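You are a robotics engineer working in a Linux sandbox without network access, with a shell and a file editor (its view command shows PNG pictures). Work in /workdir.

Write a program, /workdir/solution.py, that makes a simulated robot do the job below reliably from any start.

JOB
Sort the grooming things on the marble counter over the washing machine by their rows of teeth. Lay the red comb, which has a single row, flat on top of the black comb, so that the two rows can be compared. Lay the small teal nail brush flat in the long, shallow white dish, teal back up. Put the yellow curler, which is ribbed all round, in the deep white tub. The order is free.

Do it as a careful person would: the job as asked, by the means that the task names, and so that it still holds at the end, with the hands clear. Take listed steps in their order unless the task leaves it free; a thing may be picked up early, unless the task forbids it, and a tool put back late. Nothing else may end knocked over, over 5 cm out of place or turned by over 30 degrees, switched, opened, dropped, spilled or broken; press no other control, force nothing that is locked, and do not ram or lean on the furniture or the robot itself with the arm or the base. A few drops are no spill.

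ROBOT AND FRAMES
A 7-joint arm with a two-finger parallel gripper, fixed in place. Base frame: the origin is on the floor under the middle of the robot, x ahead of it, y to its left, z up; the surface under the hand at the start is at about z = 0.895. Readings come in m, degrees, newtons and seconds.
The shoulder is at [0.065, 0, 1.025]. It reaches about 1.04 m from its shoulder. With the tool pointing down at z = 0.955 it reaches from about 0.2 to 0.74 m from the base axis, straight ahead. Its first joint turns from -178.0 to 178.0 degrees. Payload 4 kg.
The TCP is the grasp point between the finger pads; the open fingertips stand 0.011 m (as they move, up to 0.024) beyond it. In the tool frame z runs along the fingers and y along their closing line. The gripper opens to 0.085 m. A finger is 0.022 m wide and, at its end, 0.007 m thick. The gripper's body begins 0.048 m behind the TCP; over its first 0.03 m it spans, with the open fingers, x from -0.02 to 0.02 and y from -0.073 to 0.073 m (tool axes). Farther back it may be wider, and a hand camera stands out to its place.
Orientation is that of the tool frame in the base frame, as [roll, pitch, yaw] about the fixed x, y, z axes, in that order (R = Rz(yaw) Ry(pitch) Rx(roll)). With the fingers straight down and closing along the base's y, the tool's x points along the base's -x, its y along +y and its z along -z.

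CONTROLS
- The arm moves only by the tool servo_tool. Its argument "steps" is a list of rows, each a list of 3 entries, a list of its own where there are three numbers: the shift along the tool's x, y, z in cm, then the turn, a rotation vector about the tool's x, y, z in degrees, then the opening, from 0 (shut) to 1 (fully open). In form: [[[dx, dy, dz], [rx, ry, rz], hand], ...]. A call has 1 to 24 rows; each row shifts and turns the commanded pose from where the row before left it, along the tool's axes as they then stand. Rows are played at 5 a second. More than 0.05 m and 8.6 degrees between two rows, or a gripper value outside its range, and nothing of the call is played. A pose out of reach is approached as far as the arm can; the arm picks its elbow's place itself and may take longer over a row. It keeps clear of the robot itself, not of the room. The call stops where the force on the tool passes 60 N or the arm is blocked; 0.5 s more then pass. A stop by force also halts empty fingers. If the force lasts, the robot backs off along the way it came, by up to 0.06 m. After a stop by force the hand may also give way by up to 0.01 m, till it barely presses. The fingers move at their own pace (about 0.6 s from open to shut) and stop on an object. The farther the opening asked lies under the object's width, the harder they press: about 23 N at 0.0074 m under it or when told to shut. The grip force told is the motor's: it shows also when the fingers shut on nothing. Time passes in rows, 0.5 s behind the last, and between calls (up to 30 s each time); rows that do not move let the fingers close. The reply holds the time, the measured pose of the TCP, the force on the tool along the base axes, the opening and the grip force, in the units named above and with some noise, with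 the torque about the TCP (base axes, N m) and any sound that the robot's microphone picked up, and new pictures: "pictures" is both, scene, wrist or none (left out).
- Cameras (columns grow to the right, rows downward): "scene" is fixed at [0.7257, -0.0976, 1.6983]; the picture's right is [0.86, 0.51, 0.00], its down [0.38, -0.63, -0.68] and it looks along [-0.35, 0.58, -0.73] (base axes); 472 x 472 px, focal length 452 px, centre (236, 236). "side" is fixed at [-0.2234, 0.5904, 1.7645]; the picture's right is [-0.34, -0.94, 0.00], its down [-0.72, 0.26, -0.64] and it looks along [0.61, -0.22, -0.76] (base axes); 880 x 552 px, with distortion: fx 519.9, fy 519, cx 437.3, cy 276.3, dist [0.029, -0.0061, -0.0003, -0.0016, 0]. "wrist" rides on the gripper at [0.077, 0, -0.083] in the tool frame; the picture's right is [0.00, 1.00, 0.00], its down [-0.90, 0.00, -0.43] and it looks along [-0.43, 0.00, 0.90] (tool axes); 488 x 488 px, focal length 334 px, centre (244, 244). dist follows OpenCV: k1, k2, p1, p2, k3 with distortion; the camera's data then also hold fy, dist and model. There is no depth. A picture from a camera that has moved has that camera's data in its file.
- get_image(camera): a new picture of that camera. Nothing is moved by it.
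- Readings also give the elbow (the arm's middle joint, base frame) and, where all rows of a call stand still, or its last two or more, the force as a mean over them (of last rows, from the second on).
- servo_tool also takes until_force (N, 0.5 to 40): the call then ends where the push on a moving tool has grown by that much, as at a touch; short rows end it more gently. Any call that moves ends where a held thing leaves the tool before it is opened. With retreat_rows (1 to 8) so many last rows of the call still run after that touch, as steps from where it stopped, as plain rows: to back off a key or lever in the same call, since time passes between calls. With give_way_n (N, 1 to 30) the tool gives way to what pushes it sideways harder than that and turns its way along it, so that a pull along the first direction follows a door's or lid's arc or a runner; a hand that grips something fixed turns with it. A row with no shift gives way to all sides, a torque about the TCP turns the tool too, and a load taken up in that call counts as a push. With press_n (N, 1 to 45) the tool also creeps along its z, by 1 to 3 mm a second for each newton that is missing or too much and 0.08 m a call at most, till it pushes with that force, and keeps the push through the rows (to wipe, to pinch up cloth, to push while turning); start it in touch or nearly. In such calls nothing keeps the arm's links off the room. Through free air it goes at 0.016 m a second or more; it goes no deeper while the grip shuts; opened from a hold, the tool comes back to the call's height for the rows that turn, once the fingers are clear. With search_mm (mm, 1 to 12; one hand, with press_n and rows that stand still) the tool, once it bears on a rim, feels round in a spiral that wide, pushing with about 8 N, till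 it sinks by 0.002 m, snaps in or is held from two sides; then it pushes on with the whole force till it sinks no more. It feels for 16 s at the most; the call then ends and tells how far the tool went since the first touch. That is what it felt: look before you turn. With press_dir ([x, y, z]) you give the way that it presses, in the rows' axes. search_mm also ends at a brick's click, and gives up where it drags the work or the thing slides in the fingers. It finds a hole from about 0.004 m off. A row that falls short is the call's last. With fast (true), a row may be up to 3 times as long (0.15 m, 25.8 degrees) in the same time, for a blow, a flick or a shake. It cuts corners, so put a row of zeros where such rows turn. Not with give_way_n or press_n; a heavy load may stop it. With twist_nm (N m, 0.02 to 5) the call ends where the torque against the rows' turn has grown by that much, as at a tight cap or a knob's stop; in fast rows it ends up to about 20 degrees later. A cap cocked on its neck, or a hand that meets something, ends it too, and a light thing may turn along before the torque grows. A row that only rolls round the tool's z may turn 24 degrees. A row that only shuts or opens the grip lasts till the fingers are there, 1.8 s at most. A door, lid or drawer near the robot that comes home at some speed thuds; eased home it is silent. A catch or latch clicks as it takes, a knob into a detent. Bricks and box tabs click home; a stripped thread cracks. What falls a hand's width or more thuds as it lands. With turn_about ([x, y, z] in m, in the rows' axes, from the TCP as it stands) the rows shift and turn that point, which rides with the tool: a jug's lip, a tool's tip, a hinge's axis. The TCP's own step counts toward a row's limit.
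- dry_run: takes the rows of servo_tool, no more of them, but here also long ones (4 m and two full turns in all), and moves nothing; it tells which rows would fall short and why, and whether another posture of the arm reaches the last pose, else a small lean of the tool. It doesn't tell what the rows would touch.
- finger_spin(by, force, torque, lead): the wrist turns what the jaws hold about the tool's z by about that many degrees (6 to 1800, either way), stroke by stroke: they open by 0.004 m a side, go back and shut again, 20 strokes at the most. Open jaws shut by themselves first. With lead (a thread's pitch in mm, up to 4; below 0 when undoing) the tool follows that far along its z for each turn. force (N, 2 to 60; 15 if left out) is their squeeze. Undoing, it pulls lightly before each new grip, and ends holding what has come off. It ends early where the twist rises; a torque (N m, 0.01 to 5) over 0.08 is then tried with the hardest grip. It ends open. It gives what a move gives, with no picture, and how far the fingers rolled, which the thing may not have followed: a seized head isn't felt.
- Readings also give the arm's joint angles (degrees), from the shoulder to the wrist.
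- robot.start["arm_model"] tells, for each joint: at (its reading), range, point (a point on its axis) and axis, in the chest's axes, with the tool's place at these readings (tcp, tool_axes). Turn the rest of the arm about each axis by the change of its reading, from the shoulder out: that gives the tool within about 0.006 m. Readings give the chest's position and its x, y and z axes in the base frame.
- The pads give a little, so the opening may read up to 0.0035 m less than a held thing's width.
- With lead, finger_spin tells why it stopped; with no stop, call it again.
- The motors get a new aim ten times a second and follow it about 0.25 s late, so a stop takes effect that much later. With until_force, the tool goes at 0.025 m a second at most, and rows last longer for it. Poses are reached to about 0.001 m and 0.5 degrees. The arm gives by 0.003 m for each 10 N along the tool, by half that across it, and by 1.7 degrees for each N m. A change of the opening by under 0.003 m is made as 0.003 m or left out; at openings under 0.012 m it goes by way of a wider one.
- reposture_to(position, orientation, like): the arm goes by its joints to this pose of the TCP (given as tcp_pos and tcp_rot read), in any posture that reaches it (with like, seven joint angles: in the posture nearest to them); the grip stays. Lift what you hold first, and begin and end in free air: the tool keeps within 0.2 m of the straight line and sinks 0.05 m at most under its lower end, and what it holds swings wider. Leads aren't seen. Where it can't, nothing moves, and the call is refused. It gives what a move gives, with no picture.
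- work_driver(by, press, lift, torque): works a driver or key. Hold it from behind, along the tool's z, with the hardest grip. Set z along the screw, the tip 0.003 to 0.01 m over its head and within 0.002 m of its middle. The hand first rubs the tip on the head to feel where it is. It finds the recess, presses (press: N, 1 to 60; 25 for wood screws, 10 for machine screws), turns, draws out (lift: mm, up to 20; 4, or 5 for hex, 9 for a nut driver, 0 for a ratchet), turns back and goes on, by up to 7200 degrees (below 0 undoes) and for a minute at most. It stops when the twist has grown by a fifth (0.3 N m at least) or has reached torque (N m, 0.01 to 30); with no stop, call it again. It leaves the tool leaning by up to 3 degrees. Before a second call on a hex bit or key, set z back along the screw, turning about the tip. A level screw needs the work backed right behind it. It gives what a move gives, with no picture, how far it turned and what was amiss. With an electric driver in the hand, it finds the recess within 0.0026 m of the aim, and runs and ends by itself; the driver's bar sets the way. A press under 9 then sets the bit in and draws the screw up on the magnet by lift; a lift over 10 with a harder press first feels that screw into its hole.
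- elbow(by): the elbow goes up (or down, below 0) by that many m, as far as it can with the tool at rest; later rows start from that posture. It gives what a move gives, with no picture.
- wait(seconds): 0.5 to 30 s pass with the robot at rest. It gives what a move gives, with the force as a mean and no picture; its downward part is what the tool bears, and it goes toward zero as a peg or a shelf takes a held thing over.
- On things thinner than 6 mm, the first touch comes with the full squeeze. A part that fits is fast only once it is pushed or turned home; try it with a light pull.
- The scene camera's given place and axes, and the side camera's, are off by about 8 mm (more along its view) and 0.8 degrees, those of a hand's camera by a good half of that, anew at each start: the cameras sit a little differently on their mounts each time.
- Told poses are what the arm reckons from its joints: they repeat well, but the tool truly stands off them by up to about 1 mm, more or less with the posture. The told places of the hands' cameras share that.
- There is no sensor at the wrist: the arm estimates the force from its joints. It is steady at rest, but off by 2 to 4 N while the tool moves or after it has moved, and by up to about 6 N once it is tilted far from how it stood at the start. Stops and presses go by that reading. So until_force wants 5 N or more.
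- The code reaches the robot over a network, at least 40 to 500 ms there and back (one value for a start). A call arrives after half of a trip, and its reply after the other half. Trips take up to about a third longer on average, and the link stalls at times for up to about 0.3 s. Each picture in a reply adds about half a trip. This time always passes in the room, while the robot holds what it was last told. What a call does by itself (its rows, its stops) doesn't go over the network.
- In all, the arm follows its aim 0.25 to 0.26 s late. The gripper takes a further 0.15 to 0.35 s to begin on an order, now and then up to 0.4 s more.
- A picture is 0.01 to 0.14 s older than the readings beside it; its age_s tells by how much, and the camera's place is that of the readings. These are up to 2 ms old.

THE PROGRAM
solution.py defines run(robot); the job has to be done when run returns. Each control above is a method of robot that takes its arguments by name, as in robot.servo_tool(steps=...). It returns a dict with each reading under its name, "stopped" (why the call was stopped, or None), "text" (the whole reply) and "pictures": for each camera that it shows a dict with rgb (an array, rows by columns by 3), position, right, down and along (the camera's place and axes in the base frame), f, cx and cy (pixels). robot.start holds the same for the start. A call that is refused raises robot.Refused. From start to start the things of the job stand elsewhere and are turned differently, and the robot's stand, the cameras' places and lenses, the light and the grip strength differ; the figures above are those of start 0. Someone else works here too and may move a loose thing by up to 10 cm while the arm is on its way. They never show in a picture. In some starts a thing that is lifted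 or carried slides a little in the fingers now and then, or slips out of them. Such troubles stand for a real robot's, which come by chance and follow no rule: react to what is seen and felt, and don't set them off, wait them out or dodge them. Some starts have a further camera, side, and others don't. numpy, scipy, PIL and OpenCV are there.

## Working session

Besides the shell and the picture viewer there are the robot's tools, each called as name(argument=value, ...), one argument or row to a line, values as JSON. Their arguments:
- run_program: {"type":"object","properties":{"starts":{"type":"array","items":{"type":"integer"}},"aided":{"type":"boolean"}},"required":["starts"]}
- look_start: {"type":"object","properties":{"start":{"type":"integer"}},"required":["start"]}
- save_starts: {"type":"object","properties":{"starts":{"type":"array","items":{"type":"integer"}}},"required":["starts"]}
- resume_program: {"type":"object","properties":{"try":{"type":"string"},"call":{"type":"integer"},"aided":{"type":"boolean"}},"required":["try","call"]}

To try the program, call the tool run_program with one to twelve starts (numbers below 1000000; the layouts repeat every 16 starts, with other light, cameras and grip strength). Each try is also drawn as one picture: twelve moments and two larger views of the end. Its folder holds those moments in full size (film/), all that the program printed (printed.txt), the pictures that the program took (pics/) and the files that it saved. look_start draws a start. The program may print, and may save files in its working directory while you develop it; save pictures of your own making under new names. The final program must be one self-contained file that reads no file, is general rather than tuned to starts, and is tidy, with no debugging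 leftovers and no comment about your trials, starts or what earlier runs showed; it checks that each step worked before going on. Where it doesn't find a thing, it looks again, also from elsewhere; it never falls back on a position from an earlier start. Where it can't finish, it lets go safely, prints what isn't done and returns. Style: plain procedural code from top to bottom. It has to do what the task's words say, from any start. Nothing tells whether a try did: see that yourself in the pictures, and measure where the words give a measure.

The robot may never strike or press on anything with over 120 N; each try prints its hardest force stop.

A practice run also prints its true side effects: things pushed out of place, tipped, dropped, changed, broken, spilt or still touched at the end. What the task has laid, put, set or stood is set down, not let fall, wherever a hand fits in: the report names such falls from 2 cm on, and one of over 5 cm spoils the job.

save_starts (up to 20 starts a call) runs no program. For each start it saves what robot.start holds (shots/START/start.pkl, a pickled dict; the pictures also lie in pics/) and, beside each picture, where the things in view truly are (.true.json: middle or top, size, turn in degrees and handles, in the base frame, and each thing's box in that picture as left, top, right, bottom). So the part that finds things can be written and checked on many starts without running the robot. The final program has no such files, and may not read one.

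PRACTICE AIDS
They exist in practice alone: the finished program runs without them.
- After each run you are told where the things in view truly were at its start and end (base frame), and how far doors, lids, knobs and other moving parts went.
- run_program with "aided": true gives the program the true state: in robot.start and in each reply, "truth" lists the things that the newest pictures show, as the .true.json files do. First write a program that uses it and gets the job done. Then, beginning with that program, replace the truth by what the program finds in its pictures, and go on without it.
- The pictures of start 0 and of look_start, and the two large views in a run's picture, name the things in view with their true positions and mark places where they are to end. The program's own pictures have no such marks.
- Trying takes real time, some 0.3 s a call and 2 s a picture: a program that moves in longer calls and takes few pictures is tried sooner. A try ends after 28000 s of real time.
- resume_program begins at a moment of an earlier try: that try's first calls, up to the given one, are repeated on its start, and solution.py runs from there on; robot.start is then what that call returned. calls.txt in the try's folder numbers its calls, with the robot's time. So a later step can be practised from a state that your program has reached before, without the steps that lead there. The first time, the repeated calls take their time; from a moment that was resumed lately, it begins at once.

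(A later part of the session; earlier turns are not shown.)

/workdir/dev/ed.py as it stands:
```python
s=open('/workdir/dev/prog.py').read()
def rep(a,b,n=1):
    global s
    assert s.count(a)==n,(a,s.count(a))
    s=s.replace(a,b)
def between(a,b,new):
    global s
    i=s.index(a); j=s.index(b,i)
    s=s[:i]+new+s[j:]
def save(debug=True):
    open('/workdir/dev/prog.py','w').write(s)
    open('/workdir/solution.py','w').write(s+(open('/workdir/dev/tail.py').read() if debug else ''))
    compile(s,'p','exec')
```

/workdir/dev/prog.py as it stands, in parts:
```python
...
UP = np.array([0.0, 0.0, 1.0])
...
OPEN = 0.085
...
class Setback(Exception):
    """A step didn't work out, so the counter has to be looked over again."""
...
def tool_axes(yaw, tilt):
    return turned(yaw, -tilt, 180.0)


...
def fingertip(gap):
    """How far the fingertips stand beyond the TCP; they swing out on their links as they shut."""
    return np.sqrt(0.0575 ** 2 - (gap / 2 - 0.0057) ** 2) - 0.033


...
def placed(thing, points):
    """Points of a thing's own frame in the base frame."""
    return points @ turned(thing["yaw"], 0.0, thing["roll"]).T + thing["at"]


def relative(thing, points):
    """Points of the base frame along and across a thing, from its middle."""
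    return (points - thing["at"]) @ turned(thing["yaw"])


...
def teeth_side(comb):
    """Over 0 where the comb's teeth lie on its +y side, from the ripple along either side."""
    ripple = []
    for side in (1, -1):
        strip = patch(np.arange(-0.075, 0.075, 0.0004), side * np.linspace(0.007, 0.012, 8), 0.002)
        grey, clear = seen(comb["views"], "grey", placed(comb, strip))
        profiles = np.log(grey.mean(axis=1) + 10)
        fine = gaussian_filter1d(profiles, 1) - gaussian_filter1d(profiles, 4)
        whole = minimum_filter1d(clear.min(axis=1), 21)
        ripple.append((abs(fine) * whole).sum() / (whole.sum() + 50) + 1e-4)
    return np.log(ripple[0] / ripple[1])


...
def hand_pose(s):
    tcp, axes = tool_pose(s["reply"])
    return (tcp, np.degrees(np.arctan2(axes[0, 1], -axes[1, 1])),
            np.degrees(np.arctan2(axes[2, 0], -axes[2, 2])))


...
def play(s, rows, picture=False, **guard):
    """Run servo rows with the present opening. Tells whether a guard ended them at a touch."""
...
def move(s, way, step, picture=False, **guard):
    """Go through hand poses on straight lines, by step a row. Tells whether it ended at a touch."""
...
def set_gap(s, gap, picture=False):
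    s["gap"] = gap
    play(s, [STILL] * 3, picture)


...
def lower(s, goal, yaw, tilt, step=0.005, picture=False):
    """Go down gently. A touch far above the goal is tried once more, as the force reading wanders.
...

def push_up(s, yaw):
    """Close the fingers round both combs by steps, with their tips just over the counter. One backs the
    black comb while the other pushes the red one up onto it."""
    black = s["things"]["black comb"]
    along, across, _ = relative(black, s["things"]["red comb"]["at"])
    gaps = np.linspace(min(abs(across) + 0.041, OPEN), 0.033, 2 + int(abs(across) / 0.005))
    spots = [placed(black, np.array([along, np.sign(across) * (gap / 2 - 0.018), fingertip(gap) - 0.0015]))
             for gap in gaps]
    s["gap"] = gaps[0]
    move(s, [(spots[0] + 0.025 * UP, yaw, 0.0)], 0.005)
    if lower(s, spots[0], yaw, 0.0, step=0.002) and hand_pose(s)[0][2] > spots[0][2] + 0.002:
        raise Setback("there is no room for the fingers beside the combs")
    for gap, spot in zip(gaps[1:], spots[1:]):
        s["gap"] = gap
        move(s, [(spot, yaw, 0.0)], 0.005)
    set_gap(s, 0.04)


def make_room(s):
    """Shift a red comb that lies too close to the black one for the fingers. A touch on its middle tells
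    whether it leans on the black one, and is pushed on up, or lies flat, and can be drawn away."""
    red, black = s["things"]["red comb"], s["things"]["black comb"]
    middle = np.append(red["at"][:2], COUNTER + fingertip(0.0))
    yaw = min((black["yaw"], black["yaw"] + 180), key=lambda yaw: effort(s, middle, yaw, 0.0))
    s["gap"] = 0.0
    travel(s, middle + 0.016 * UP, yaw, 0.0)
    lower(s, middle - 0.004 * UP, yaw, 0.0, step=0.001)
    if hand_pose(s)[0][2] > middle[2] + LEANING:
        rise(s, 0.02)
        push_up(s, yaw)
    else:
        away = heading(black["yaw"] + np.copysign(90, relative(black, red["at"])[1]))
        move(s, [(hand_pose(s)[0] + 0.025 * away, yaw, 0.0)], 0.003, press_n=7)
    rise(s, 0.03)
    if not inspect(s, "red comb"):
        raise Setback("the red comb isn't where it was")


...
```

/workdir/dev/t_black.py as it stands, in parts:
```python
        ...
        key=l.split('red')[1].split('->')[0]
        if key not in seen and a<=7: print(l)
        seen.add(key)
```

```bash
cd /workdir/dev; python - <<'E'
from ed import *
between('def push_up(s, yaw):','def make_room(s):','''def push_up(s, yaw):
    """Close the fingers round both combs by steps, with their tips on the counter. One backs the black
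    comb while the other pushes the red one up onto it."""
    black = s["things"]["black comb"]
    along, across, _ = relative(black, s["things"]["red comb"]["at"])
    gaps = np.linspace(min(abs(across) + 0.041, OPEN), 0.033, 3 + int(abs(across) / 0.005))
    spots = [placed(black, np.array([along, np.sign(across) * (gap / 2 - 0.018), fingertip(gap) - 0.002]))
             for gap in gaps]
    s["gap"] = gaps[0]
    move(s, [(spots[0] + 0.02 * UP, yaw, 0.0)], 0.005)
    lower(s, spots[0] - 0.005 * UP, yaw, 0.0, step=0.001)
    if abs(hand_pose(s)[0][2] - spots[0][2]) > 0.0025:
        raise Setback("the fingertips didn't come down on the counter beside the combs")
    for gap, shift in zip(gaps[1:], np.diff(spots, axis=0)):
        set_gap(s, gap)
        play(s, [(shift @ tool_axes(yaw, 0.0) * 100, np.zeros(3))])
    set_gap(s, 0.04)


''')
rep('''    """Over 0 where the comb's teeth lie on its +y side, from the ripple along either side."""
''','''    """Over 0 where the comb's teeth lie on its +y side, from the ripple along either side.
    It is 0 where a side is hidden."""
''')
rep('''        whole = minimum_filter1d(clear.min(axis=1), 21)
''','''        whole = minimum_filter1d(clear.min(axis=1), 21)
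        if whole.sum() < 80:
            return 0.0
''')
save(debug=False)
E
cd ..; sed -i 's/if key not in seen and a<=7: print(l)/if key not in seen and a>7: print(l)/; s/.yaw.:C\[0\]\[.yaw.\]/"yaw":C[0]["yaw"]/' dev/t_black.py; python dev/t_black.py 027_start16 027_start6 027_start21 026_start6 > /tmp/o.txt; wc -l /tmp/o.txt; grep -E "1[78][0-9]\.|e\+02|None" /tmp/o.txt;  cat dev/prog.py dev/t_room.py dev/tail.py > solution.py
```

```text
52 /tmp/o.txt
```

run_program(
  starts=[21,6,12],
  aided=true,
)

```text
start 21: the program ran to its end; ended at 1394 s after 659 calls; force stops 0; side effects: none; picture: runs/028_start21/film.png
truly, at the start (base frame, m): comb middle [0.345, 0.194, 0.897], turned -159.0 degrees; comb middle [0.499, 0.189, 0.897], turned -110.0 degrees; bench nail brush middle [0.111, 0.432, 0.911], turned 159.0 degrees; wax disc dish top [0.227, 0.552, 0.899], turned 155.0 degrees; hair curler middle [0.291, 0.393, 0.925], turned -43.0 degrees; white plastic tub top [0.668, 0.449, 0.899], turned -45.0 degrees; wax disc dish middle [0.227, 0.552, 0.901], turned 155.0 degrees; cotton wool ball middle [0.319, 0.424, 0.902]; washing machine power key middle [0.076, 0.389, 0.768], slid to -0.0 (shut 0.0, open 0.004); washing machine half load key middle [0.104, 0.361, 0.768], slid to -0.0 (shut 0.0, open 0.004); washing machine soap drawer middle [0.016, 0.55, 0.777], slid to 0.0 (shut 0.0, open 0.15)
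truly, at the end (base frame, m): comb middle [0.509, 0.188, 0.901], turned -109.0 degrees; comb middle [0.509, 0.189, 0.897], turned -109.0 degrees; bench nail brush middle [0.234, 0.548, 0.915], turned 154.0 degrees; wax disc dish top [0.227, 0.552, 0.899], turned 155.0 degrees; hair curler middle [0.658, 0.439, 0.929], turned -63.0 degrees; white plastic tub top [0.668, 0.449, 0.899], turned -45.0 degrees; cotton wool ball middle [0.319, 0.424, 0.902]; washing machine programme dial middle [0.269, 0.19, 0.757], turned to 0.0 degrees (shut 0.0, open 270.0); white plastic tub middle [0.668, 0.449, 0.934], turned -45.0 degrees; hair curler middle [0.696, 0.478, 0.929], turned -45.0 degrees; right trainer middle [0.863, 0.22, 1.1], turned 134.0 degrees; dotted shoe rack clear flap middle [0.867, -0.034, 1.016], turned to -0.0 degrees (shut 0.0, open 170.0)
truly, parts that move: washing machine power key slides from 0 (shut) to 4 (open) mm: -0 at the start, -0 to -0 on the way, -0 at the end; washing machine half load key slides from 0 (shut) to 4 (open) mm: -0 at the start, -0 to -0 on the way, -0 at the end; washing machine soap drawer slides from 0 (shut) to 150 (open) mm: 0 at the start, 0 to 0 on the way, 0 at the end; washing machine programme dial turns from 0 (shut) to 270 (open) degrees: 0 at the start, 0 to 0 on the way, 0 at the end; right woven basket lid turns from 0 (shut) to 92 (open) degrees: -0 at the start, -0 to -0 on the way, -0 at the end; towel radiator return valve turns from 0 (shut) to 180 (open) degrees: 180 at the start, 180 to 180 on the way, 180 at the end; washing machine door turns from 0 (shut) to 125 (open) degrees: 0 at the start, 0 to 0 on the way, 0 at the end; dotted shoe rack clear flap turns from 0 (shut) to 170 (open) degrees: -0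 at the start, -0 to -0 on the way, -0 at the end
   misplace Setback the red comb slipped out of the fingers
    room [red 1,-39,z0,0deg black moved 0,0deg] -> [red 1,-60,z0,1deg black moved 0,0deg]
(0.0, 0.02, 17) [red 0,20,z3,19deg black moved 0,0deg]
    room [red 0,20,z3,19deg black moved 0,0deg] -> [red 0,0,z4,3deg black moved 0,0deg]
    end [red -6,1,z4,-1deg black moved 1,0deg] True
(0.01, -0.013, 9) [red 6,-13,z4,10deg black moved 0,0deg]
   job Setback stopped in row 1: the held thing left the tool; the commanded pose is now the measured one
    end [red 0,-1,z4,0deg black moved 0,0deg] True
(0, -0.022, 0) [red 1,-24,z3,-1deg black moved 0,0deg]
    room [red 1,-24,z3,-1deg black moved 0,0deg] -> [red 1,0,z4,0deg black moved 0,0deg]
   job Setback the red comb slipped out of the fingers
    end [red 3,0,z4,0deg black moved 1,0deg] True
(0.02, 0.027, -3) [red 23,32,z2,-5deg black moved 1,0deg]
    room [red 23,32,z2,-5deg black moved 0,0deg] -> [red 24,-0,z4,0deg black moved 1,1deg]
    end [red 2,1,z4,0deg black moved 1,0deg] True
(0, 0.036, 10) [red 1,36,z2,6deg black moved 0,0deg]
    room [red 1,36,z2,6deg black moved 0,0deg] -> [red 2,1,z4,0deg black moved 1,0deg]
    end [red 4,1,z4,0deg black moved 0,0deg] True
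(-0.02, -0.033, 0) [red -16,-32,z0,0deg black moved 0,0deg]
    room [red -16,-32,z0,0deg black moved 0,0deg] -> [red -17,-56,z0,0deg black moved 0,0deg]
    end [red 2,2,z4,0deg black moved 0,0deg] True
(0, -0.03, -14) [red 2,-29,z3,-12deg black moved 1,0deg]
    room [red 2,-29,z3,-12deg black moved 0,0deg] -> [red 1,-1,z4,-1deg black moved 1,0deg]
   job Setback the red comb slipped out of the fingers
    room [red 1,29,z2,0deg black moved 1,0deg] -> [red 0,0,z4,-1deg black moved 1,0deg]
    end [red 2,1,z4,-1deg black moved 1,0deg] True
(0.01, 0.018, 2) [red 12,23,z3,0deg black moved 1,0deg]
    room [red 12,23,z3,0deg black moved 0,0deg] -> [red 11,1,z4,0deg black moved 0,0deg]
    end [red 3,1,z4,0deg black moved 1,0deg] True
(0.03, -0.026, 3) [red 31,-26,z2,3deg black moved 1,0deg]
    room [red 31,-26,z2,3deg black moved 0,0deg] -> [red 32,0,z4,0deg black moved 0,0deg]
    end [red 1,0,z4,0deg black moved 1,0deg] True

start 6: the program ran to its end; ended at 1345 s after 627 calls; force stops 0; side effects: none; picture: runs/028_start6/film.png
truly, at the start (base frame, m): comb middle [0.342, 0.244, 0.897], turned -53.0 degrees; comb middle [0.559, 0.297, 0.897], turned -69.0 degrees; bench nail brush middle [0.182, 0.431, 0.911], turned -31.0 degrees; wax disc dish top [0.238, 0.521, 0.899], turned 151.0 degrees; hair curler middle [0.44, 0.13, 0.925], turned -103.0 degrees; white plastic tub top [0.727, 0.405, 0.899], turned -45.0 degrees; wax disc dish middle [0.238, 0.521, 0.901], turned 151.0 degrees; cotton wool ball middle [0.355, 0.459, 0.902]; washing machine half load key middle [0.139, 0.396, 0.768], slid to -0.0 (shut 0.0, open 0.004); washing machine power key middle [0.111, 0.425, 0.768], slid to -0.0 (shut 0.0, open 0.004)
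truly, at the end (base frame, m): comb middle [0.563, 0.298, 0.901], turned -69.0 degrees; comb middle [0.562, 0.299, 0.897], turned -68.0 degrees; bench nail brush middle [0.238, 0.521, 0.915], turned -30.0 degrees; wax disc dish top [0.238, 0.521, 0.899], turned 151.0 degrees; hair curler middle [0.717, 0.395, 0.929], turned -37.0 degrees; white plastic tub top [0.727, 0.405, 0.899], turned -45.0 degrees; white plastic tub middle [0.727, 0.405, 0.934], turned -45.0 degrees; hair curler middle [0.756, 0.434, 0.929], turned -45.0 degrees; cotton wool ball middle [0.355, 0.459, 0.902]; manicure case middle [0.823, 0.487, 0.971], turned -45.0 degrees; right trainer middle [0.899, 0.255, 1.1], turned 134.0 degrees; washing machine programme dial middle [0.304, 0.225, 0.757], turned to 0.0 degrees (shut 0.0, open 270.0); wax disc dish middle [0.238, 0.521, 0.901], turned 151.0 degrees; white sock basket middle [0.959, 0.196, 0.92], turned -45.0 degrees
truly, parts that move: washing machine half load key slides from 0 (shut) to 4 (open) mm: -0 at the start, -0 to -0 on the way, -0 at the end; washing machine power key slides from 0 (shut) to 4 (open) mm: -0 at the start, -0 to -0 on the way, -0 at the end; washing machine programme dial turns from 0 (shut) to 270 (open) degrees: 0 at the start, 0 to 0 on the way, 0 at the end; right woven basket lid turns from 0 (shut) to 92 (open) degrees: -0 at the start, -0 to -0 on the way, -0 at the end; towel radiator return valve turns from 0 (shut) to 180 (open) degrees: 180 at the start, 180 to 180 on the way, 180 at the end; dotted shoe rack clear flap turns from 0 (shut) to 170 (open) degrees: -0 at the start, -0 to -0 on the way, -0 at the end; washing machine soap drawer slides from 0 (shut) to 150 (open) mm: 0 at the start, 0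 to 0 on the way, 0 at the end; washing machine door turns from 0 (shut) to 125 (open) degrees: 0 at the start, 0 to 0 on the way, 0 at the end
(0.0, 0.02, 17) [red 1,20,z3,17deg black moved 0,0deg]
    room [red 1,20,z3,17deg black moved 0,0deg] -> [red 2,0,z4,0deg black moved 1,0deg]
    end [red -1,-1,z4,0deg black moved 1,0deg] True
(0.01, -0.013, 9) [red 10,-15,z4,8deg black moved 0,0deg]
    room [red 10,-15,z4,8deg black moved 0,0deg] -> [red 12,-0,z4,0deg black moved 0,0deg]
    end [red 1,-0,z4,0deg black moved 0,0deg] True
(0, -0.022, 0) [red 1,-24,z3,1deg black moved 0,0deg]
   job Setback stopped in row 3: the held thing left the tool; the commanded pose is now the measured one
    room [red 1,-22,z3,0deg black moved 3,0deg] -> [red 1,-1,z4,0deg black moved 0,0deg]
    end [red -0,-1,z4,-1deg black moved 0,0deg] True
(0.02, 0.027, -3) [red 21,26,z2,-2deg black moved 0,0deg]
    room [red 21,26,z2,-2deg black moved 0,0deg] -> [red 20,0,z4,0deg black moved 0,-1deg]
    end [red 0,0,z4,0deg black moved 0,0deg] True
(0, 0.036, 10) [red -1,38,z2,11deg black moved 0,0deg]
   job Setback stopped in row 1: the held thing left the tool; the commanded pose is now the measured one
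   job Setback stopped in row 1: the held thing left the tool; the commanded pose is now the measured one
    room [red 1,29,z2,7deg black moved 1,0deg] -> [red -0,-1,z4,-1deg black moved 0,0deg]
    end [red 2,-1,z4,0deg black moved 0,0deg] True
(-0.02, -0.033, 0) [red -19,-34,z0,0deg black moved 0,0deg]
    room [red -19,-34,z0,0deg black moved 0,0deg] -> [red -19,-54,z0,1deg black moved 0,0deg]
    end [red 1,-1,z4,1deg black moved 0,0deg] True
(0, -0.03, -14) [red -0,-32,z3,-14deg black moved 0,0deg]
    room [red -0,-32,z3,-14deg black moved 0,0deg] -> [red 1,1,z4,-7deg black moved 1,0deg]
    end [red -0,-1,z4,-1deg black moved 0,0deg] True
(0.01, 0.018, 2) [red 10,19,z3,0deg black moved 0,0deg]
    room [red 10,19,z3,0deg black moved 0,0deg] -> [red 10,0,z4,0deg black moved 1,0deg]
    end [red 0,0,z4,-1deg black moved 0,0deg] True
(0.03, -0.026, 3) [red 30,-26,z2,0deg black moved 0,0deg]
   job Setback stopped in row 2: the held thing left the tool; the commanded pose is now the measured one
    room [red 30,-20,z3,0deg black moved 1,0deg] -> [red 30,-0,z4,-1deg black moved 0,0deg]
    end [red 1,1,z4,-1deg black moved 1,0deg] True

start 12: the program ran to its end; ended at 1215 s after 557 calls; force stops 0; side effects: none; picture: runs/028_start12/film.png
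truly, at the start (base frame, m): comb middle [0.317, 0.335, 0.897], turned -45.0 degrees; comb middle [0.422, 0.363, 0.897], turned -4.0 degrees; bench nail brush middle [0.161, 0.448, 0.911], turned 159.0 degrees; wax disc dish top [0.235, 0.556, 0.899], turned 136.0 degrees; hair curler middle [0.293, 0.266, 0.925], turned -163.0 degrees; white plastic tub top [0.725, 0.463, 0.899], turned -45.0 degrees; cotton wool ball middle [0.355, 0.459, 0.902]; wax disc dish middle [0.235, 0.556, 0.901], turned 136.0 degrees
truly, at the end (base frame, m): comb middle [0.425, 0.364, 0.901], turned -5.0 degrees; comb middle [0.424, 0.363, 0.897], turned -4.0 degrees; bench nail brush middle [0.233, 0.554, 0.915], turned 136.0 degrees; wax disc dish top [0.235, 0.556, 0.899], turned 136.0 degrees; hair curler middle [0.715, 0.452, 0.929], turned -119.0 degrees; white plastic tub top [0.725, 0.463, 0.899], turned -45.0 degrees; cotton wool ball middle [0.355, 0.459, 0.902]; wax disc dish middle [0.235, 0.556, 0.901], turned 136.0 degrees; washing machine programme dial middle [0.304, 0.225, 0.757], turned to 0.0 degrees (shut 0.0, open 270.0); white plastic tub middle [0.725, 0.463, 0.934], turned -45.0 degrees; hair curler middle [0.753, 0.491, 0.929], turned -45.0 degrees; right woven basket middle [0.447, 0.769, 1.02], turned -45.0 degrees; light blue cleaning cloth middle [0.436, 0.745, 1.171], its own corners [[0.411, 0.754, 1.155], [0.486, 0.694, 1.157], [0.528, 0.758, 1.155], [0.349, 0.837, 1.158]], 41% lying open; right woven basket lid middle [0.445, 0.768, 1.15], turned to -0.0 degrees (shut 0.0, open 92.0); manicure case middle [0.82, 0.544, 0.971], turned -45.0 degrees
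truly, parts that move: washing machine programme dial turns from 0 (shut) to 270 (open) degrees: 0 at the start, 0 to 0 on the way, 0 at the end; right woven basket lid turns from 0 (shut) to 92 (open) degrees: -0 at the start, -0 to -0 on the way, -0 at the end; towel radiator return valve turns from 0 (shut) to 180 (open) degrees: 180 at the start, 180 to 180 on the way, 180 at the end; washing machine door turns from 0 (shut) to 125 (open) degrees: 0 at the start, 0 to 0 on the way, 0 at the end
(0.0, 0.02, 17) [red -1,20,z3,16deg black moved 0,0deg]
   job Setback stopped in row 2: the held thing left the tool; the commanded pose is now the measured one
    end [red 0,-1,z4,0deg black moved 4,0deg] True
(0.01, -0.013, 9) [red 13,-15,z4,10deg black moved 0,0deg]
    room [red 13,-15,z4,10deg black moved 0,0deg] -> [red 13,-0,z4,2deg black moved 0,0deg]
    end [red 6,-1,z4,0deg black moved 0,0deg] True
(0, -0.022, 0) [red 4,-23,z3,2deg black moved 0,0deg]
    room [red 4,-23,z3,2deg black moved 0,0deg] -> [red 4,0,z4,0deg black moved 1,0deg]
    end [red 2,0,z4,0deg black moved 0,0deg] True
(0.02, 0.027, -3) [red 24,28,z2,0deg black moved 0,0deg]
    room [red 24,28,z2,0deg black moved 0,0deg] -> [red 24,1,z4,0deg black moved 1,1deg]
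    end [red 0,0,z4,0deg black moved 0,0deg] True
(0, 0.036, 10) [red 0,36,z2,8deg black moved 0,0deg]
   job Setback stopped in row 2: the held thing left the tool; the commanded pose is now the measured one
    room [red 1,26,z2,4deg black moved 1,0deg] -> [red 1,30,z2,1deg black moved 4,-2deg]
   job Setback there is no room for the fingers beside the red comb
    room [red 1,30,z2,1deg black moved 0,0deg] -> [red 0,0,z4,0deg black moved 1,0deg]
    end [red 1,0,z4,0deg black moved 0,0deg] True
(-0.02, -0.033, 0) [red -18,-34,z0,1deg black moved 0,0deg]
    room [red -18,-34,z0,1deg black moved 0,0deg] -> [red -18,-57,z0,1deg black moved 0,0deg]
    end [red 0,0,z4,1deg black moved 0,0deg] True
(0, -0.03, -14) [red 1,-31,z3,-11deg black moved 0,0deg]
   job Setback stopped in row 3: the held thing left the tool; the commanded pose is now the measured one
   job Setback stopped in row 2: the held thing left the tool; the commanded pose is now the measured one
    end [red 1,0,z4,0deg black moved 3,0deg] True
(0.01, 0.018, 2) [red 11,19,z3,1deg black moved 0,0deg]
    room [red 11,19,z3,1deg black moved 0,0deg] -> [red 12,0,z4,0deg black moved 1,0deg]
    end [red 5,-1,z4,0deg black moved 0,0deg] True
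(0.03, -0.026, 3) [red 34,-29,z2,2deg black moved 0,0deg]
    room [red 34,-29,z2,2deg black moved 0,0deg] -> [red 34,-1,z4,-1deg black moved 2,1deg]
    end [red 1,1,z4,-1deg black moved 0,0deg] True
```

```bash
cd /workdir; wc dev/prog.py; cat dev/ed.py; sed -n 1,330p dev/prog.py
```

```text
 1243  7213 56548 dev/prog.py
s=open('/workdir/dev/prog.py').read()
def rep(a,b,n=1):
    global s
    assert s.count(a)==n,(a,s.count(a))
    s=s.replace(a,b)
def between(a,b,new):
    global s
    i=s.index(a); j=s.index(b,i)
    s=s[:i]+new+s[j:]
def save(debug=True):
    open('/workdir/dev/prog.py','w').write(s)
    open('/workdir/solution.py','w').write(s+(open('/workdir/dev/tail.py').read() if debug else ''))
    compile(s,'p','exec')
"""Put the yellow curler in the tub, the nail brush in the dish and the red comb on the black one.

Everything is found with the hand camera, whose mount is first calibrated on the marble's pattern.
Lengths are in m, angles in degrees. A hand pose is (TCP, yaw, tilt): the tool's x, on which side
the camera sits, points to the azimuth yaw, and the fingers lean that way by tilt.
"""
import cv2
import numpy as np
from scipy.ndimage import gaussian_filter1d, minimum_filter1d
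from scipy.optimize import least_squares, minimize
from scipy.spatial import cKDTree
from scipy.spatial.transform import Rotation

UP = np.array([0.0, 0.0, 1.0])
STILL = ((0.0, 0.0, 0.0), (0.0, 0.0, 0.0))
COUNTER = 0.895
WALL_TOP = COUNTER + 0.4  # nothing at the back of the counter stands taller
FLOOR = 0.004  # thickness of the tub's and the dish's floor
GRAZE = 0.0038  # the lowest that the fingertips can shut over a comb without taking it along
LEANING = 0.0053  # a comb whose middle stands higher than this doesn't lie flat on the counter
DISH_FLOOR = np.array([0.166, 0.068])
EDGE_DEPTHS = (0.0008, 0.002, 0.004)  # how far to either side of an outline colours are compared
ROUNDS, TRIES = 24, 10

SHOULDER = np.array([0.06, 0.0, 1.025])
UPPER_ARM, FOREARM, HAND = 0.4208, 0.3143, 0.3096
STRETCH = 0.72  # the farthest that the wrist is meant to go from the shoulder
DOOR_SIDE = -0.06  # the elbow stays to the left of this y, clear of the open door
OPEN = 0.085
# Balls that cover the camera, the gripper and the wrist: x, y, z in the tool frame, and radius.
HAND_BALLS = np.array([[0.085, 0.02, -0.09, 0.03], [0.085, -0.02, -0.09, 0.03], [-0.05, 0.0, -0.1, 0.03],
                       [0.0, 0.045, -0.06, 0.028], [0.0, -0.045, -0.06, 0.028], [0.0, 0.035, 0.0, 0.012],
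                       [0.0, -0.035, 0.0, 0.012], [0.0, 0.0, -0.2, 0.055], [0.0, 0.0, -0.31, 0.06]])
# Where the counter is looked over from: azimuth, reach, z, yaw less azimuth, and tilt.
LOOKOUTS = [(45, 0.40, 1.18, 100, 0), (87, 0.48, 1.31, 0, 20), (68, 0.50, 1.33, 0, 22),
            (47, 0.50, 1.33, 0, 30), (27, 0.50, 1.33, 0, 28), (40, 0.44, 1.15, -70, 0)]

# The part of each thing that shows its colour: length, width and corner radius at its top, how far
# its foot is set in, and its bottom and top, measured from the thing's middle.
SHAPES = {
    "tub": ("white", 0.158, 0.123, 0.018, 0.011, -0.039, 0.039),
    "dish": ("white", 0.188, 0.090, 0.016, 0.0, 0.003, 0.006),
    "purple curler": ("purple", 0.035, 0.035, 0.0175, 0.0, -0.030, 0.030),
    "curler": ("yellow", 0.0366, 0.0366, 0.0183, 0.0, -0.030, 0.030),
    "brush": ("teal", 0.079, 0.0335, 0.012, 0.0, 0.004, 0.015),
    "red comb": ("red", 0.169, 0.0295, 0.002, 0.0, -0.001, 0.001),
    "black comb": ("black", 0.169, 0.029, 0.002, 0.0, -0.001, 0.001),
}
# The ways in which a thing can rest: its roll about its x and the height of its middle.
STANCES = {
    "red comb": [(0, 0.002)],
    "black comb": [(0, 0.002)],
    "brush": [(0, 0.016), (78, 0.016), (-78, 0.016), (180, 0.016)],
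    "curler": [(0, 0.030), (90, 0.018)],
    "purple curler": [(0, 0.034)],
    "dish": [(0, 0.006)],
    "tub": [(0, 0.039)],
}


class Setback(Exception):
    """A step didn't work out, so the counter has to be looked over again."""


# ---------------------------------------------------------------- geometry

def wrap(angle):
    return (angle + 180.0) % 360.0 - 180.0


def heading(yaw):
    return np.array([np.cos(np.radians(yaw)), np.sin(np.radians(yaw)), 0.0])


def turned(yaw, pitch=0.0, roll=0.0):
    return Rotation.from_euler("ZYX", [yaw, pitch, roll], degrees=True).as_matrix()


def tool_axes(yaw, tilt):
    return turned(yaw, -tilt, 180.0)


def azimuth(point):
    return np.degrees(np.arctan2(point[..., 1] - SHOULDER[1], point[..., 0] - SHOULDER[0]))


def reach(point):
    return np.linalg.norm((point - SHOULDER)[..., :2], axis=-1)


def polar(angle, radius, z):
    return np.append((SHOULDER + radius * heading(angle))[:2], z)


def fingertip(gap):
    """How far the fingertips stand beyond the TCP; they swing out on their links as they shut."""
    return np.sqrt(0.0575 ** 2 - (gap / 2 - 0.0057) ** 2) - 0.033


def corners(name):
    """Points whose convex hull is the coloured part of a thing, in the thing's own frame."""
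    _, length, width, radius, inset, bottom, top = SHAPES[name]
    angles = np.radians(np.arange(7.5, 360, 15))
    ring = np.column_stack([np.cos(angles), np.sin(angles)])
    centres = np.sign(ring) * [length / 2 - radius, width / 2 - radius]
    return np.vstack([np.insert(centres + r * ring, 2, z, axis=1)
                      for r, z in ((radius, top), (radius - inset, bottom))])


def patch(xs, ys, z=0.0):
    """A level grid of points."""
    return np.stack(np.broadcast_arrays(xs[None, :], ys[:, None], z), axis=-1)


def placed(thing, points):
    """Points of a thing's own frame in the base frame."""
    return points @ turned(thing["yaw"], 0.0, thing["roll"]).T + thing["at"]


def relative(thing, points):
    """Points of the base frame along and across a thing, from its middle."""
    return (points - thing["at"]) @ turned(thing["yaw"])


def reversed_pose(thing):
    """The same pose, told from the thing's other end."""
    roll = -thing["roll"] if 0 < abs(thing["roll"]) < 90 else thing["roll"]
    return dict(thing, yaw=thing["yaw"] + 180, roll=roll)


# ---------------------------------------------------------------- pictures

def ramp(value, low, high):
    return np.clip((value - low) / (high - low), 0.0, 1.0).astype(np.float32)


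def colour_maps(rgb):
    """How much each pixel looks like each material, with the marble as the colour reference."""
    image = cv2.GaussianBlur(rgb.astype(np.float32) / 255, (0, 0), 0.7)
    hue, saturation, value = cv2.split(cv2.cvtColor(image, cv2.COLOR_RGB2HSV))
    hue = (hue + 60) % 360 - 60
    chroma = saturation * value
    stone = (hue > 10) & (hue < 42) & (saturation > 0.3) & (value > 0.25)
    if stone.sum() < 2000:
        stone_hue, stone_value = 25.0, 0.6
    else:
        stone_hue, stone_value = np.median(hue[stone]), np.median(value[stone])
    around = cv2.resize(cv2.medianBlur(rgb[::8, ::8].max(axis=2), 21), rgb.shape[1::-1]) / 255
    light = value / np.maximum(around, 0.6 * stone_value)
    coloured = ramp(chroma, 0.03, 0.08)
    red = ramp(hue / stone_hue, 0.55, 0.3) * ramp(saturation, 0.15, 0.35) * ramp(hue, -35, -20)
    yellow = ramp(saturation * hue / 60, 0.34, 0.45) * ramp(hue - stone_hue, -3, 3)
    maps = {
        "red": red * coloured,
        "yellow": yellow * ramp(hue, 80, 70) * coloured,
        "teal": ramp(abs(hue - 176), 32, 20) * ramp(saturation, 0.1, 0.22) * ramp(chroma, 0.01, 0.04),
        "purple": ramp(abs(hue - 268), 32, 22) * ramp(saturation, 0.25, 0.45),
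        "white": ramp(saturation, 0.33, 0.15) * ramp(light, 0.3, 0.5),
    }
    grey = ramp(chroma / stone_value, 0.25, 0.1) * ramp(light, 0.95, 0.7)
    maps["black"] = np.maximum(ramp(light, 0.55, 0.3), 0.8 * grey)
    stone = ramp(abs(hue - stone_hue), 22, 14) * ramp(saturation, 0.15, 0.3) * ramp(light, 0.25, 0.45)
    maps["marble"] = stone * (1 - maps["red"]) * (1 - maps["yellow"])
    return maps


def project(view, points):
    local = (points - view["origin"]) @ view["axes"]
    return local[..., :2] / np.maximum(local[..., 2:], 0.005) * view["f"] + view["centre"]


def unproject(view, pixels, z):
    rays = np.insert((pixels - view["centre"]) / view["f"], 2, 1.0, axis=1) @ view["axes"].T
    return view["origin"] + rays * ((z - view["origin"][2]) / rays[:, 2:])


def sample(image, pixels):
    pixels = np.atleast_3d(pixels.T).T.astype(np.float32)
    return cv2.remap(image, pixels[..., 0], pixels[..., 1], cv2.INTER_LINEAR)


def mounted(view, mount):
    """The view from the camera's true place: the told one, shifted and turned by mount."""
    origin, axes = view["told"]
    return dict(view, origin=origin + axes @ mount[:3],
                axes=axes @ Rotation.from_rotvec(mount[3:]).as_matrix())


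def tool_pose(reply):
    axes = Rotation.from_euler("xyz", reply["tcp_rot"], degrees=True).as_matrix()
    return np.array(reply["tcp_pos"], dtype=float), axes


def make_view(reply, mount):
    """A hand camera picture with its colour maps and a map of where the fingers leave it clear."""
    picture = reply["pictures"]["wrist"]
    axes = np.column_stack([picture["right"], picture["down"], picture["along"]])
    view = colour_maps(picture["rgb"])
    view.update(told=(np.array(picture["position"]), axes), f=picture["f"],
                centre=np.array([picture["cx"], picture["cy"]]) - 0.5,
                grey=cv2.cvtColor(picture["rgb"], cv2.COLOR_RGB2GRAY).astype(np.float32))
    view = mounted(view, mount)
    tcp, tool = tool_pose(reply)
    half, tip = reply["finger_gap"] / 2, fingertip(reply["finger_gap"])
    pad = [(0.012, half - 0.001, tip + 0.002), (0.012, half + 0.009, tip + 0.002),
           (0.012, half - 0.001, tip - 0.04), (0.015, half + 0.03, tip - 0.047)]
    links = [(0.021, half, tip - 0.037), (0.021, half + 0.03, tip - 0.046),
             (0.021, 0.004, -0.075), (0.021, 0.075, -0.07)]
    view.update(hand=(tcp, tool), clear=np.ones_like(view["grey"]))
    for part in (pad, links):
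        for side in (-1, 1):
            points = np.array([(x * k, y * side, z) for x, y, z in part for k in (-1, 1)])
            hull = cv2.convexHull(project(view, points @ tool.T + tcp).astype(np.int32))
            cv2.fillConvexPoly(view["clear"], hull, 0.0)
    return view


def without(view, colour):
    """The view with whatever has that colour counted as hiding what lies under it."""
    cover = (view[colour] > 0.5).astype(np.uint8)
    cover = cv2.morphologyEx(cover, cv2.MORPH_OPEN, np.ones((2, 2), np.uint8))
    cover = cv2.morphologyEx(cover, cv2.MORPH_CLOSE, np.ones((13, 13), np.uint8))
    return dict(view, clear=view["clear"] * (1 - cv2.dilate(cover, np.ones((5, 5), np.uint8))))


def seen(views, key, points):
    """One map of each view at a grid of points, and how clearly each view shows them."""
    pixels = [project(view, points) for view in views]
    return (np.array([sample(view[key], p) for view, p in zip(views, pixels)]),
            np.array([sample(view["clear"], p) for view, p in zip(views, pixels)]))


def share(views, key, points, unseen=0.0):
    """The mean of one map at a grid of points, or unseen where no view shows them."""
    values, clear = seen(views, key, points)
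    return ((values * clear).sum() + unseen) / (clear.sum() + 1)


# ---------------------------------------------------------------- calibration

def marble_features(view):
    """Keypoints of the picture as laid flat on the counter: places, pixels and descriptors."""
    cell = 0.0013
    steps = np.arange(-0.15, 0.95, cell)
    pixels = project(view, patch(steps, steps, COUNTER))
    usable = sample(cv2.blur(view["marble"], (9, 9)) * view["clear"], pixels) > 0.6
    sift = cv2.SIFT_create(2500, contrastThreshold=0.02, enable_precise_upscale=True)
    keys, descriptors = sift.detectAndCompute(sample(view["grey"], pixels).astype(np.uint8),
                                              usable.astype(np.uint8))
    places = steps[0] + cell * np.array([key.pt for key in keys]).reshape(-1, 2)
    return places, project(view, np.insert(places, 2, COUNTER, axis=1)), descriptors


def calibrate(views):
    """The camera's mounting error that makes the views of the marble agree, and the spots at which
    they do agree, which are bare counter."""
    features = [marble_features(view) for view in views]
    pairs = []
    for i, (places_i, pixels_i, descriptors_i) in enumerate(features):
        for j, (places_j, pixels_j, descriptors_j) in enumerate(features[:i]):
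            if min(len(places_i), len(places_j)) < 20:
                continue
            near = np.linalg.norm(places_i[:, None] - places_j[None], axis=2) < 0.04
            found = cv2.BFMatcher().knnMatch(descriptors_i, descriptors_j, 2, near.astype(np.uint8))
            found = [m[0] for m in found if len(m) == 2 and m[0].distance < 0.65 * m[1].distance]
            if len(found) > 15:
                pairs.append((i, pixels_i[[m.queryIdx for m in found]],
                              j, pixels_j[[m.trainIdx for m in found]]))
    if len(pairs) < 3:
        return None

    def spots(x, most):
        moved = [mounted(view, x) for view in views]
        return [np.vstack([unproject(moved[pair[k]], pair[k + 1][::1 + len(pair[1]) // most],
                                     COUNTER)[:, :2] for pair in pairs]) for k in (0, 2)]

    def misfit(x):
        first, second = spots(x, 100)
        return np.append((first - second).ravel() / 0.0007, x / ([0.005] * 3 + [0.008] * 3))

    x = np.zeros(6)
    for loss in ("soft_l1", "cauchy"):
        x = least_squares(misfit, x, loss=loss, x_scale=0.003).x
    first, second = spots(x, 10000)
    return x, first[np.linalg.norm(first - second, axis=1) < 0.002]


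def free_reach(bare):
    """For each whole degree of azimuth, how far out the counter is free of anything tall."""
    offsets = bare - SHOULDER[:2]
    offsets = offsets[cKDTree(bare).query(bare, k=4)[0][:, -1] < 0.02]
    angles, radii = np.degrees(np.arctan2(offsets[:, 1], offsets[:, 0])), np.hypot(*offsets.T)
    return np.array([radii[abs(wrap(angles - a)) < 1.5].max(initial=0.55) for a in range(360)])


# ---------------------------------------------------------------- finding things

def outline_match(views, name, middle, axes, depths=EDGE_DEPTHS):
    """The colour contrast (0 to 1) along the outline that the thing would have in this pose,
    and the part of that outline that is in sight."""
    colour = SHAPES[name][0]
    points = corners(name) @ axes.T + middle
    total = weight = 0.0
    for view in views:
        if abs(project(view, middle) - view["centre"]).max() > 1.3 * view["centre"][0]:
            continue
        hull = cv2.convexHull(project(view, points).astype(np.float32))[:, 0]
        hull = np.vstack([hull, hull[:1]])
        run = np.append(0.0, np.cumsum(np.linalg.norm(np.diff(hull, axis=0), axis=1)))
        stations = np.linspace(0, run[-1], 160, endpoint=False)
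        rim = np.column_stack([np.interp(stations, run, hull[:, k]) for k in (0, 1)])
        along = np.roll(rim, -1, axis=0) - np.roll(rim, 1, axis=0)
        outward = along[:, ::-1] * [1, -1] / (np.linalg.norm(along, axis=1, keepdims=True) + 1e-6)
        scale = view["f"] / max((middle - view["origin"]) @ view["axes"][:, 2], 0.05)
        offsets = np.maximum(np.array(depths) * scale, 0.8)[:, None, None] * outward
        clear = sample(view["clear"], rim - offsets) * sample(view["clear"], rim + offsets)
        contrast = sample(view[colour], rim - offsets) - sample(view[colour], rim + offsets)
        total += (contrast * clear).mean()
        weight += clear.mean()
    return total / (weight + 0.05), weight


def fit_outline(views, name, pose_of, steps, stiffness):
    """The parameters, in units of steps, at which pose_of gives the outline that matches best."""
    def cost(x, depths):
        return np.dot(stiffness, x ** 2) - outline_match(views, name, *pose_of(x * steps), depths)[0]

    x = np.zeros(len(steps))
    for size, depths in ((1.2, (0.002, 0.005, 0.009)), (0.4, EDGE_DEPTHS)):
        simplex = x + size * np.vstack([np.zeros(len(x)), np.eye(len(x))])
```

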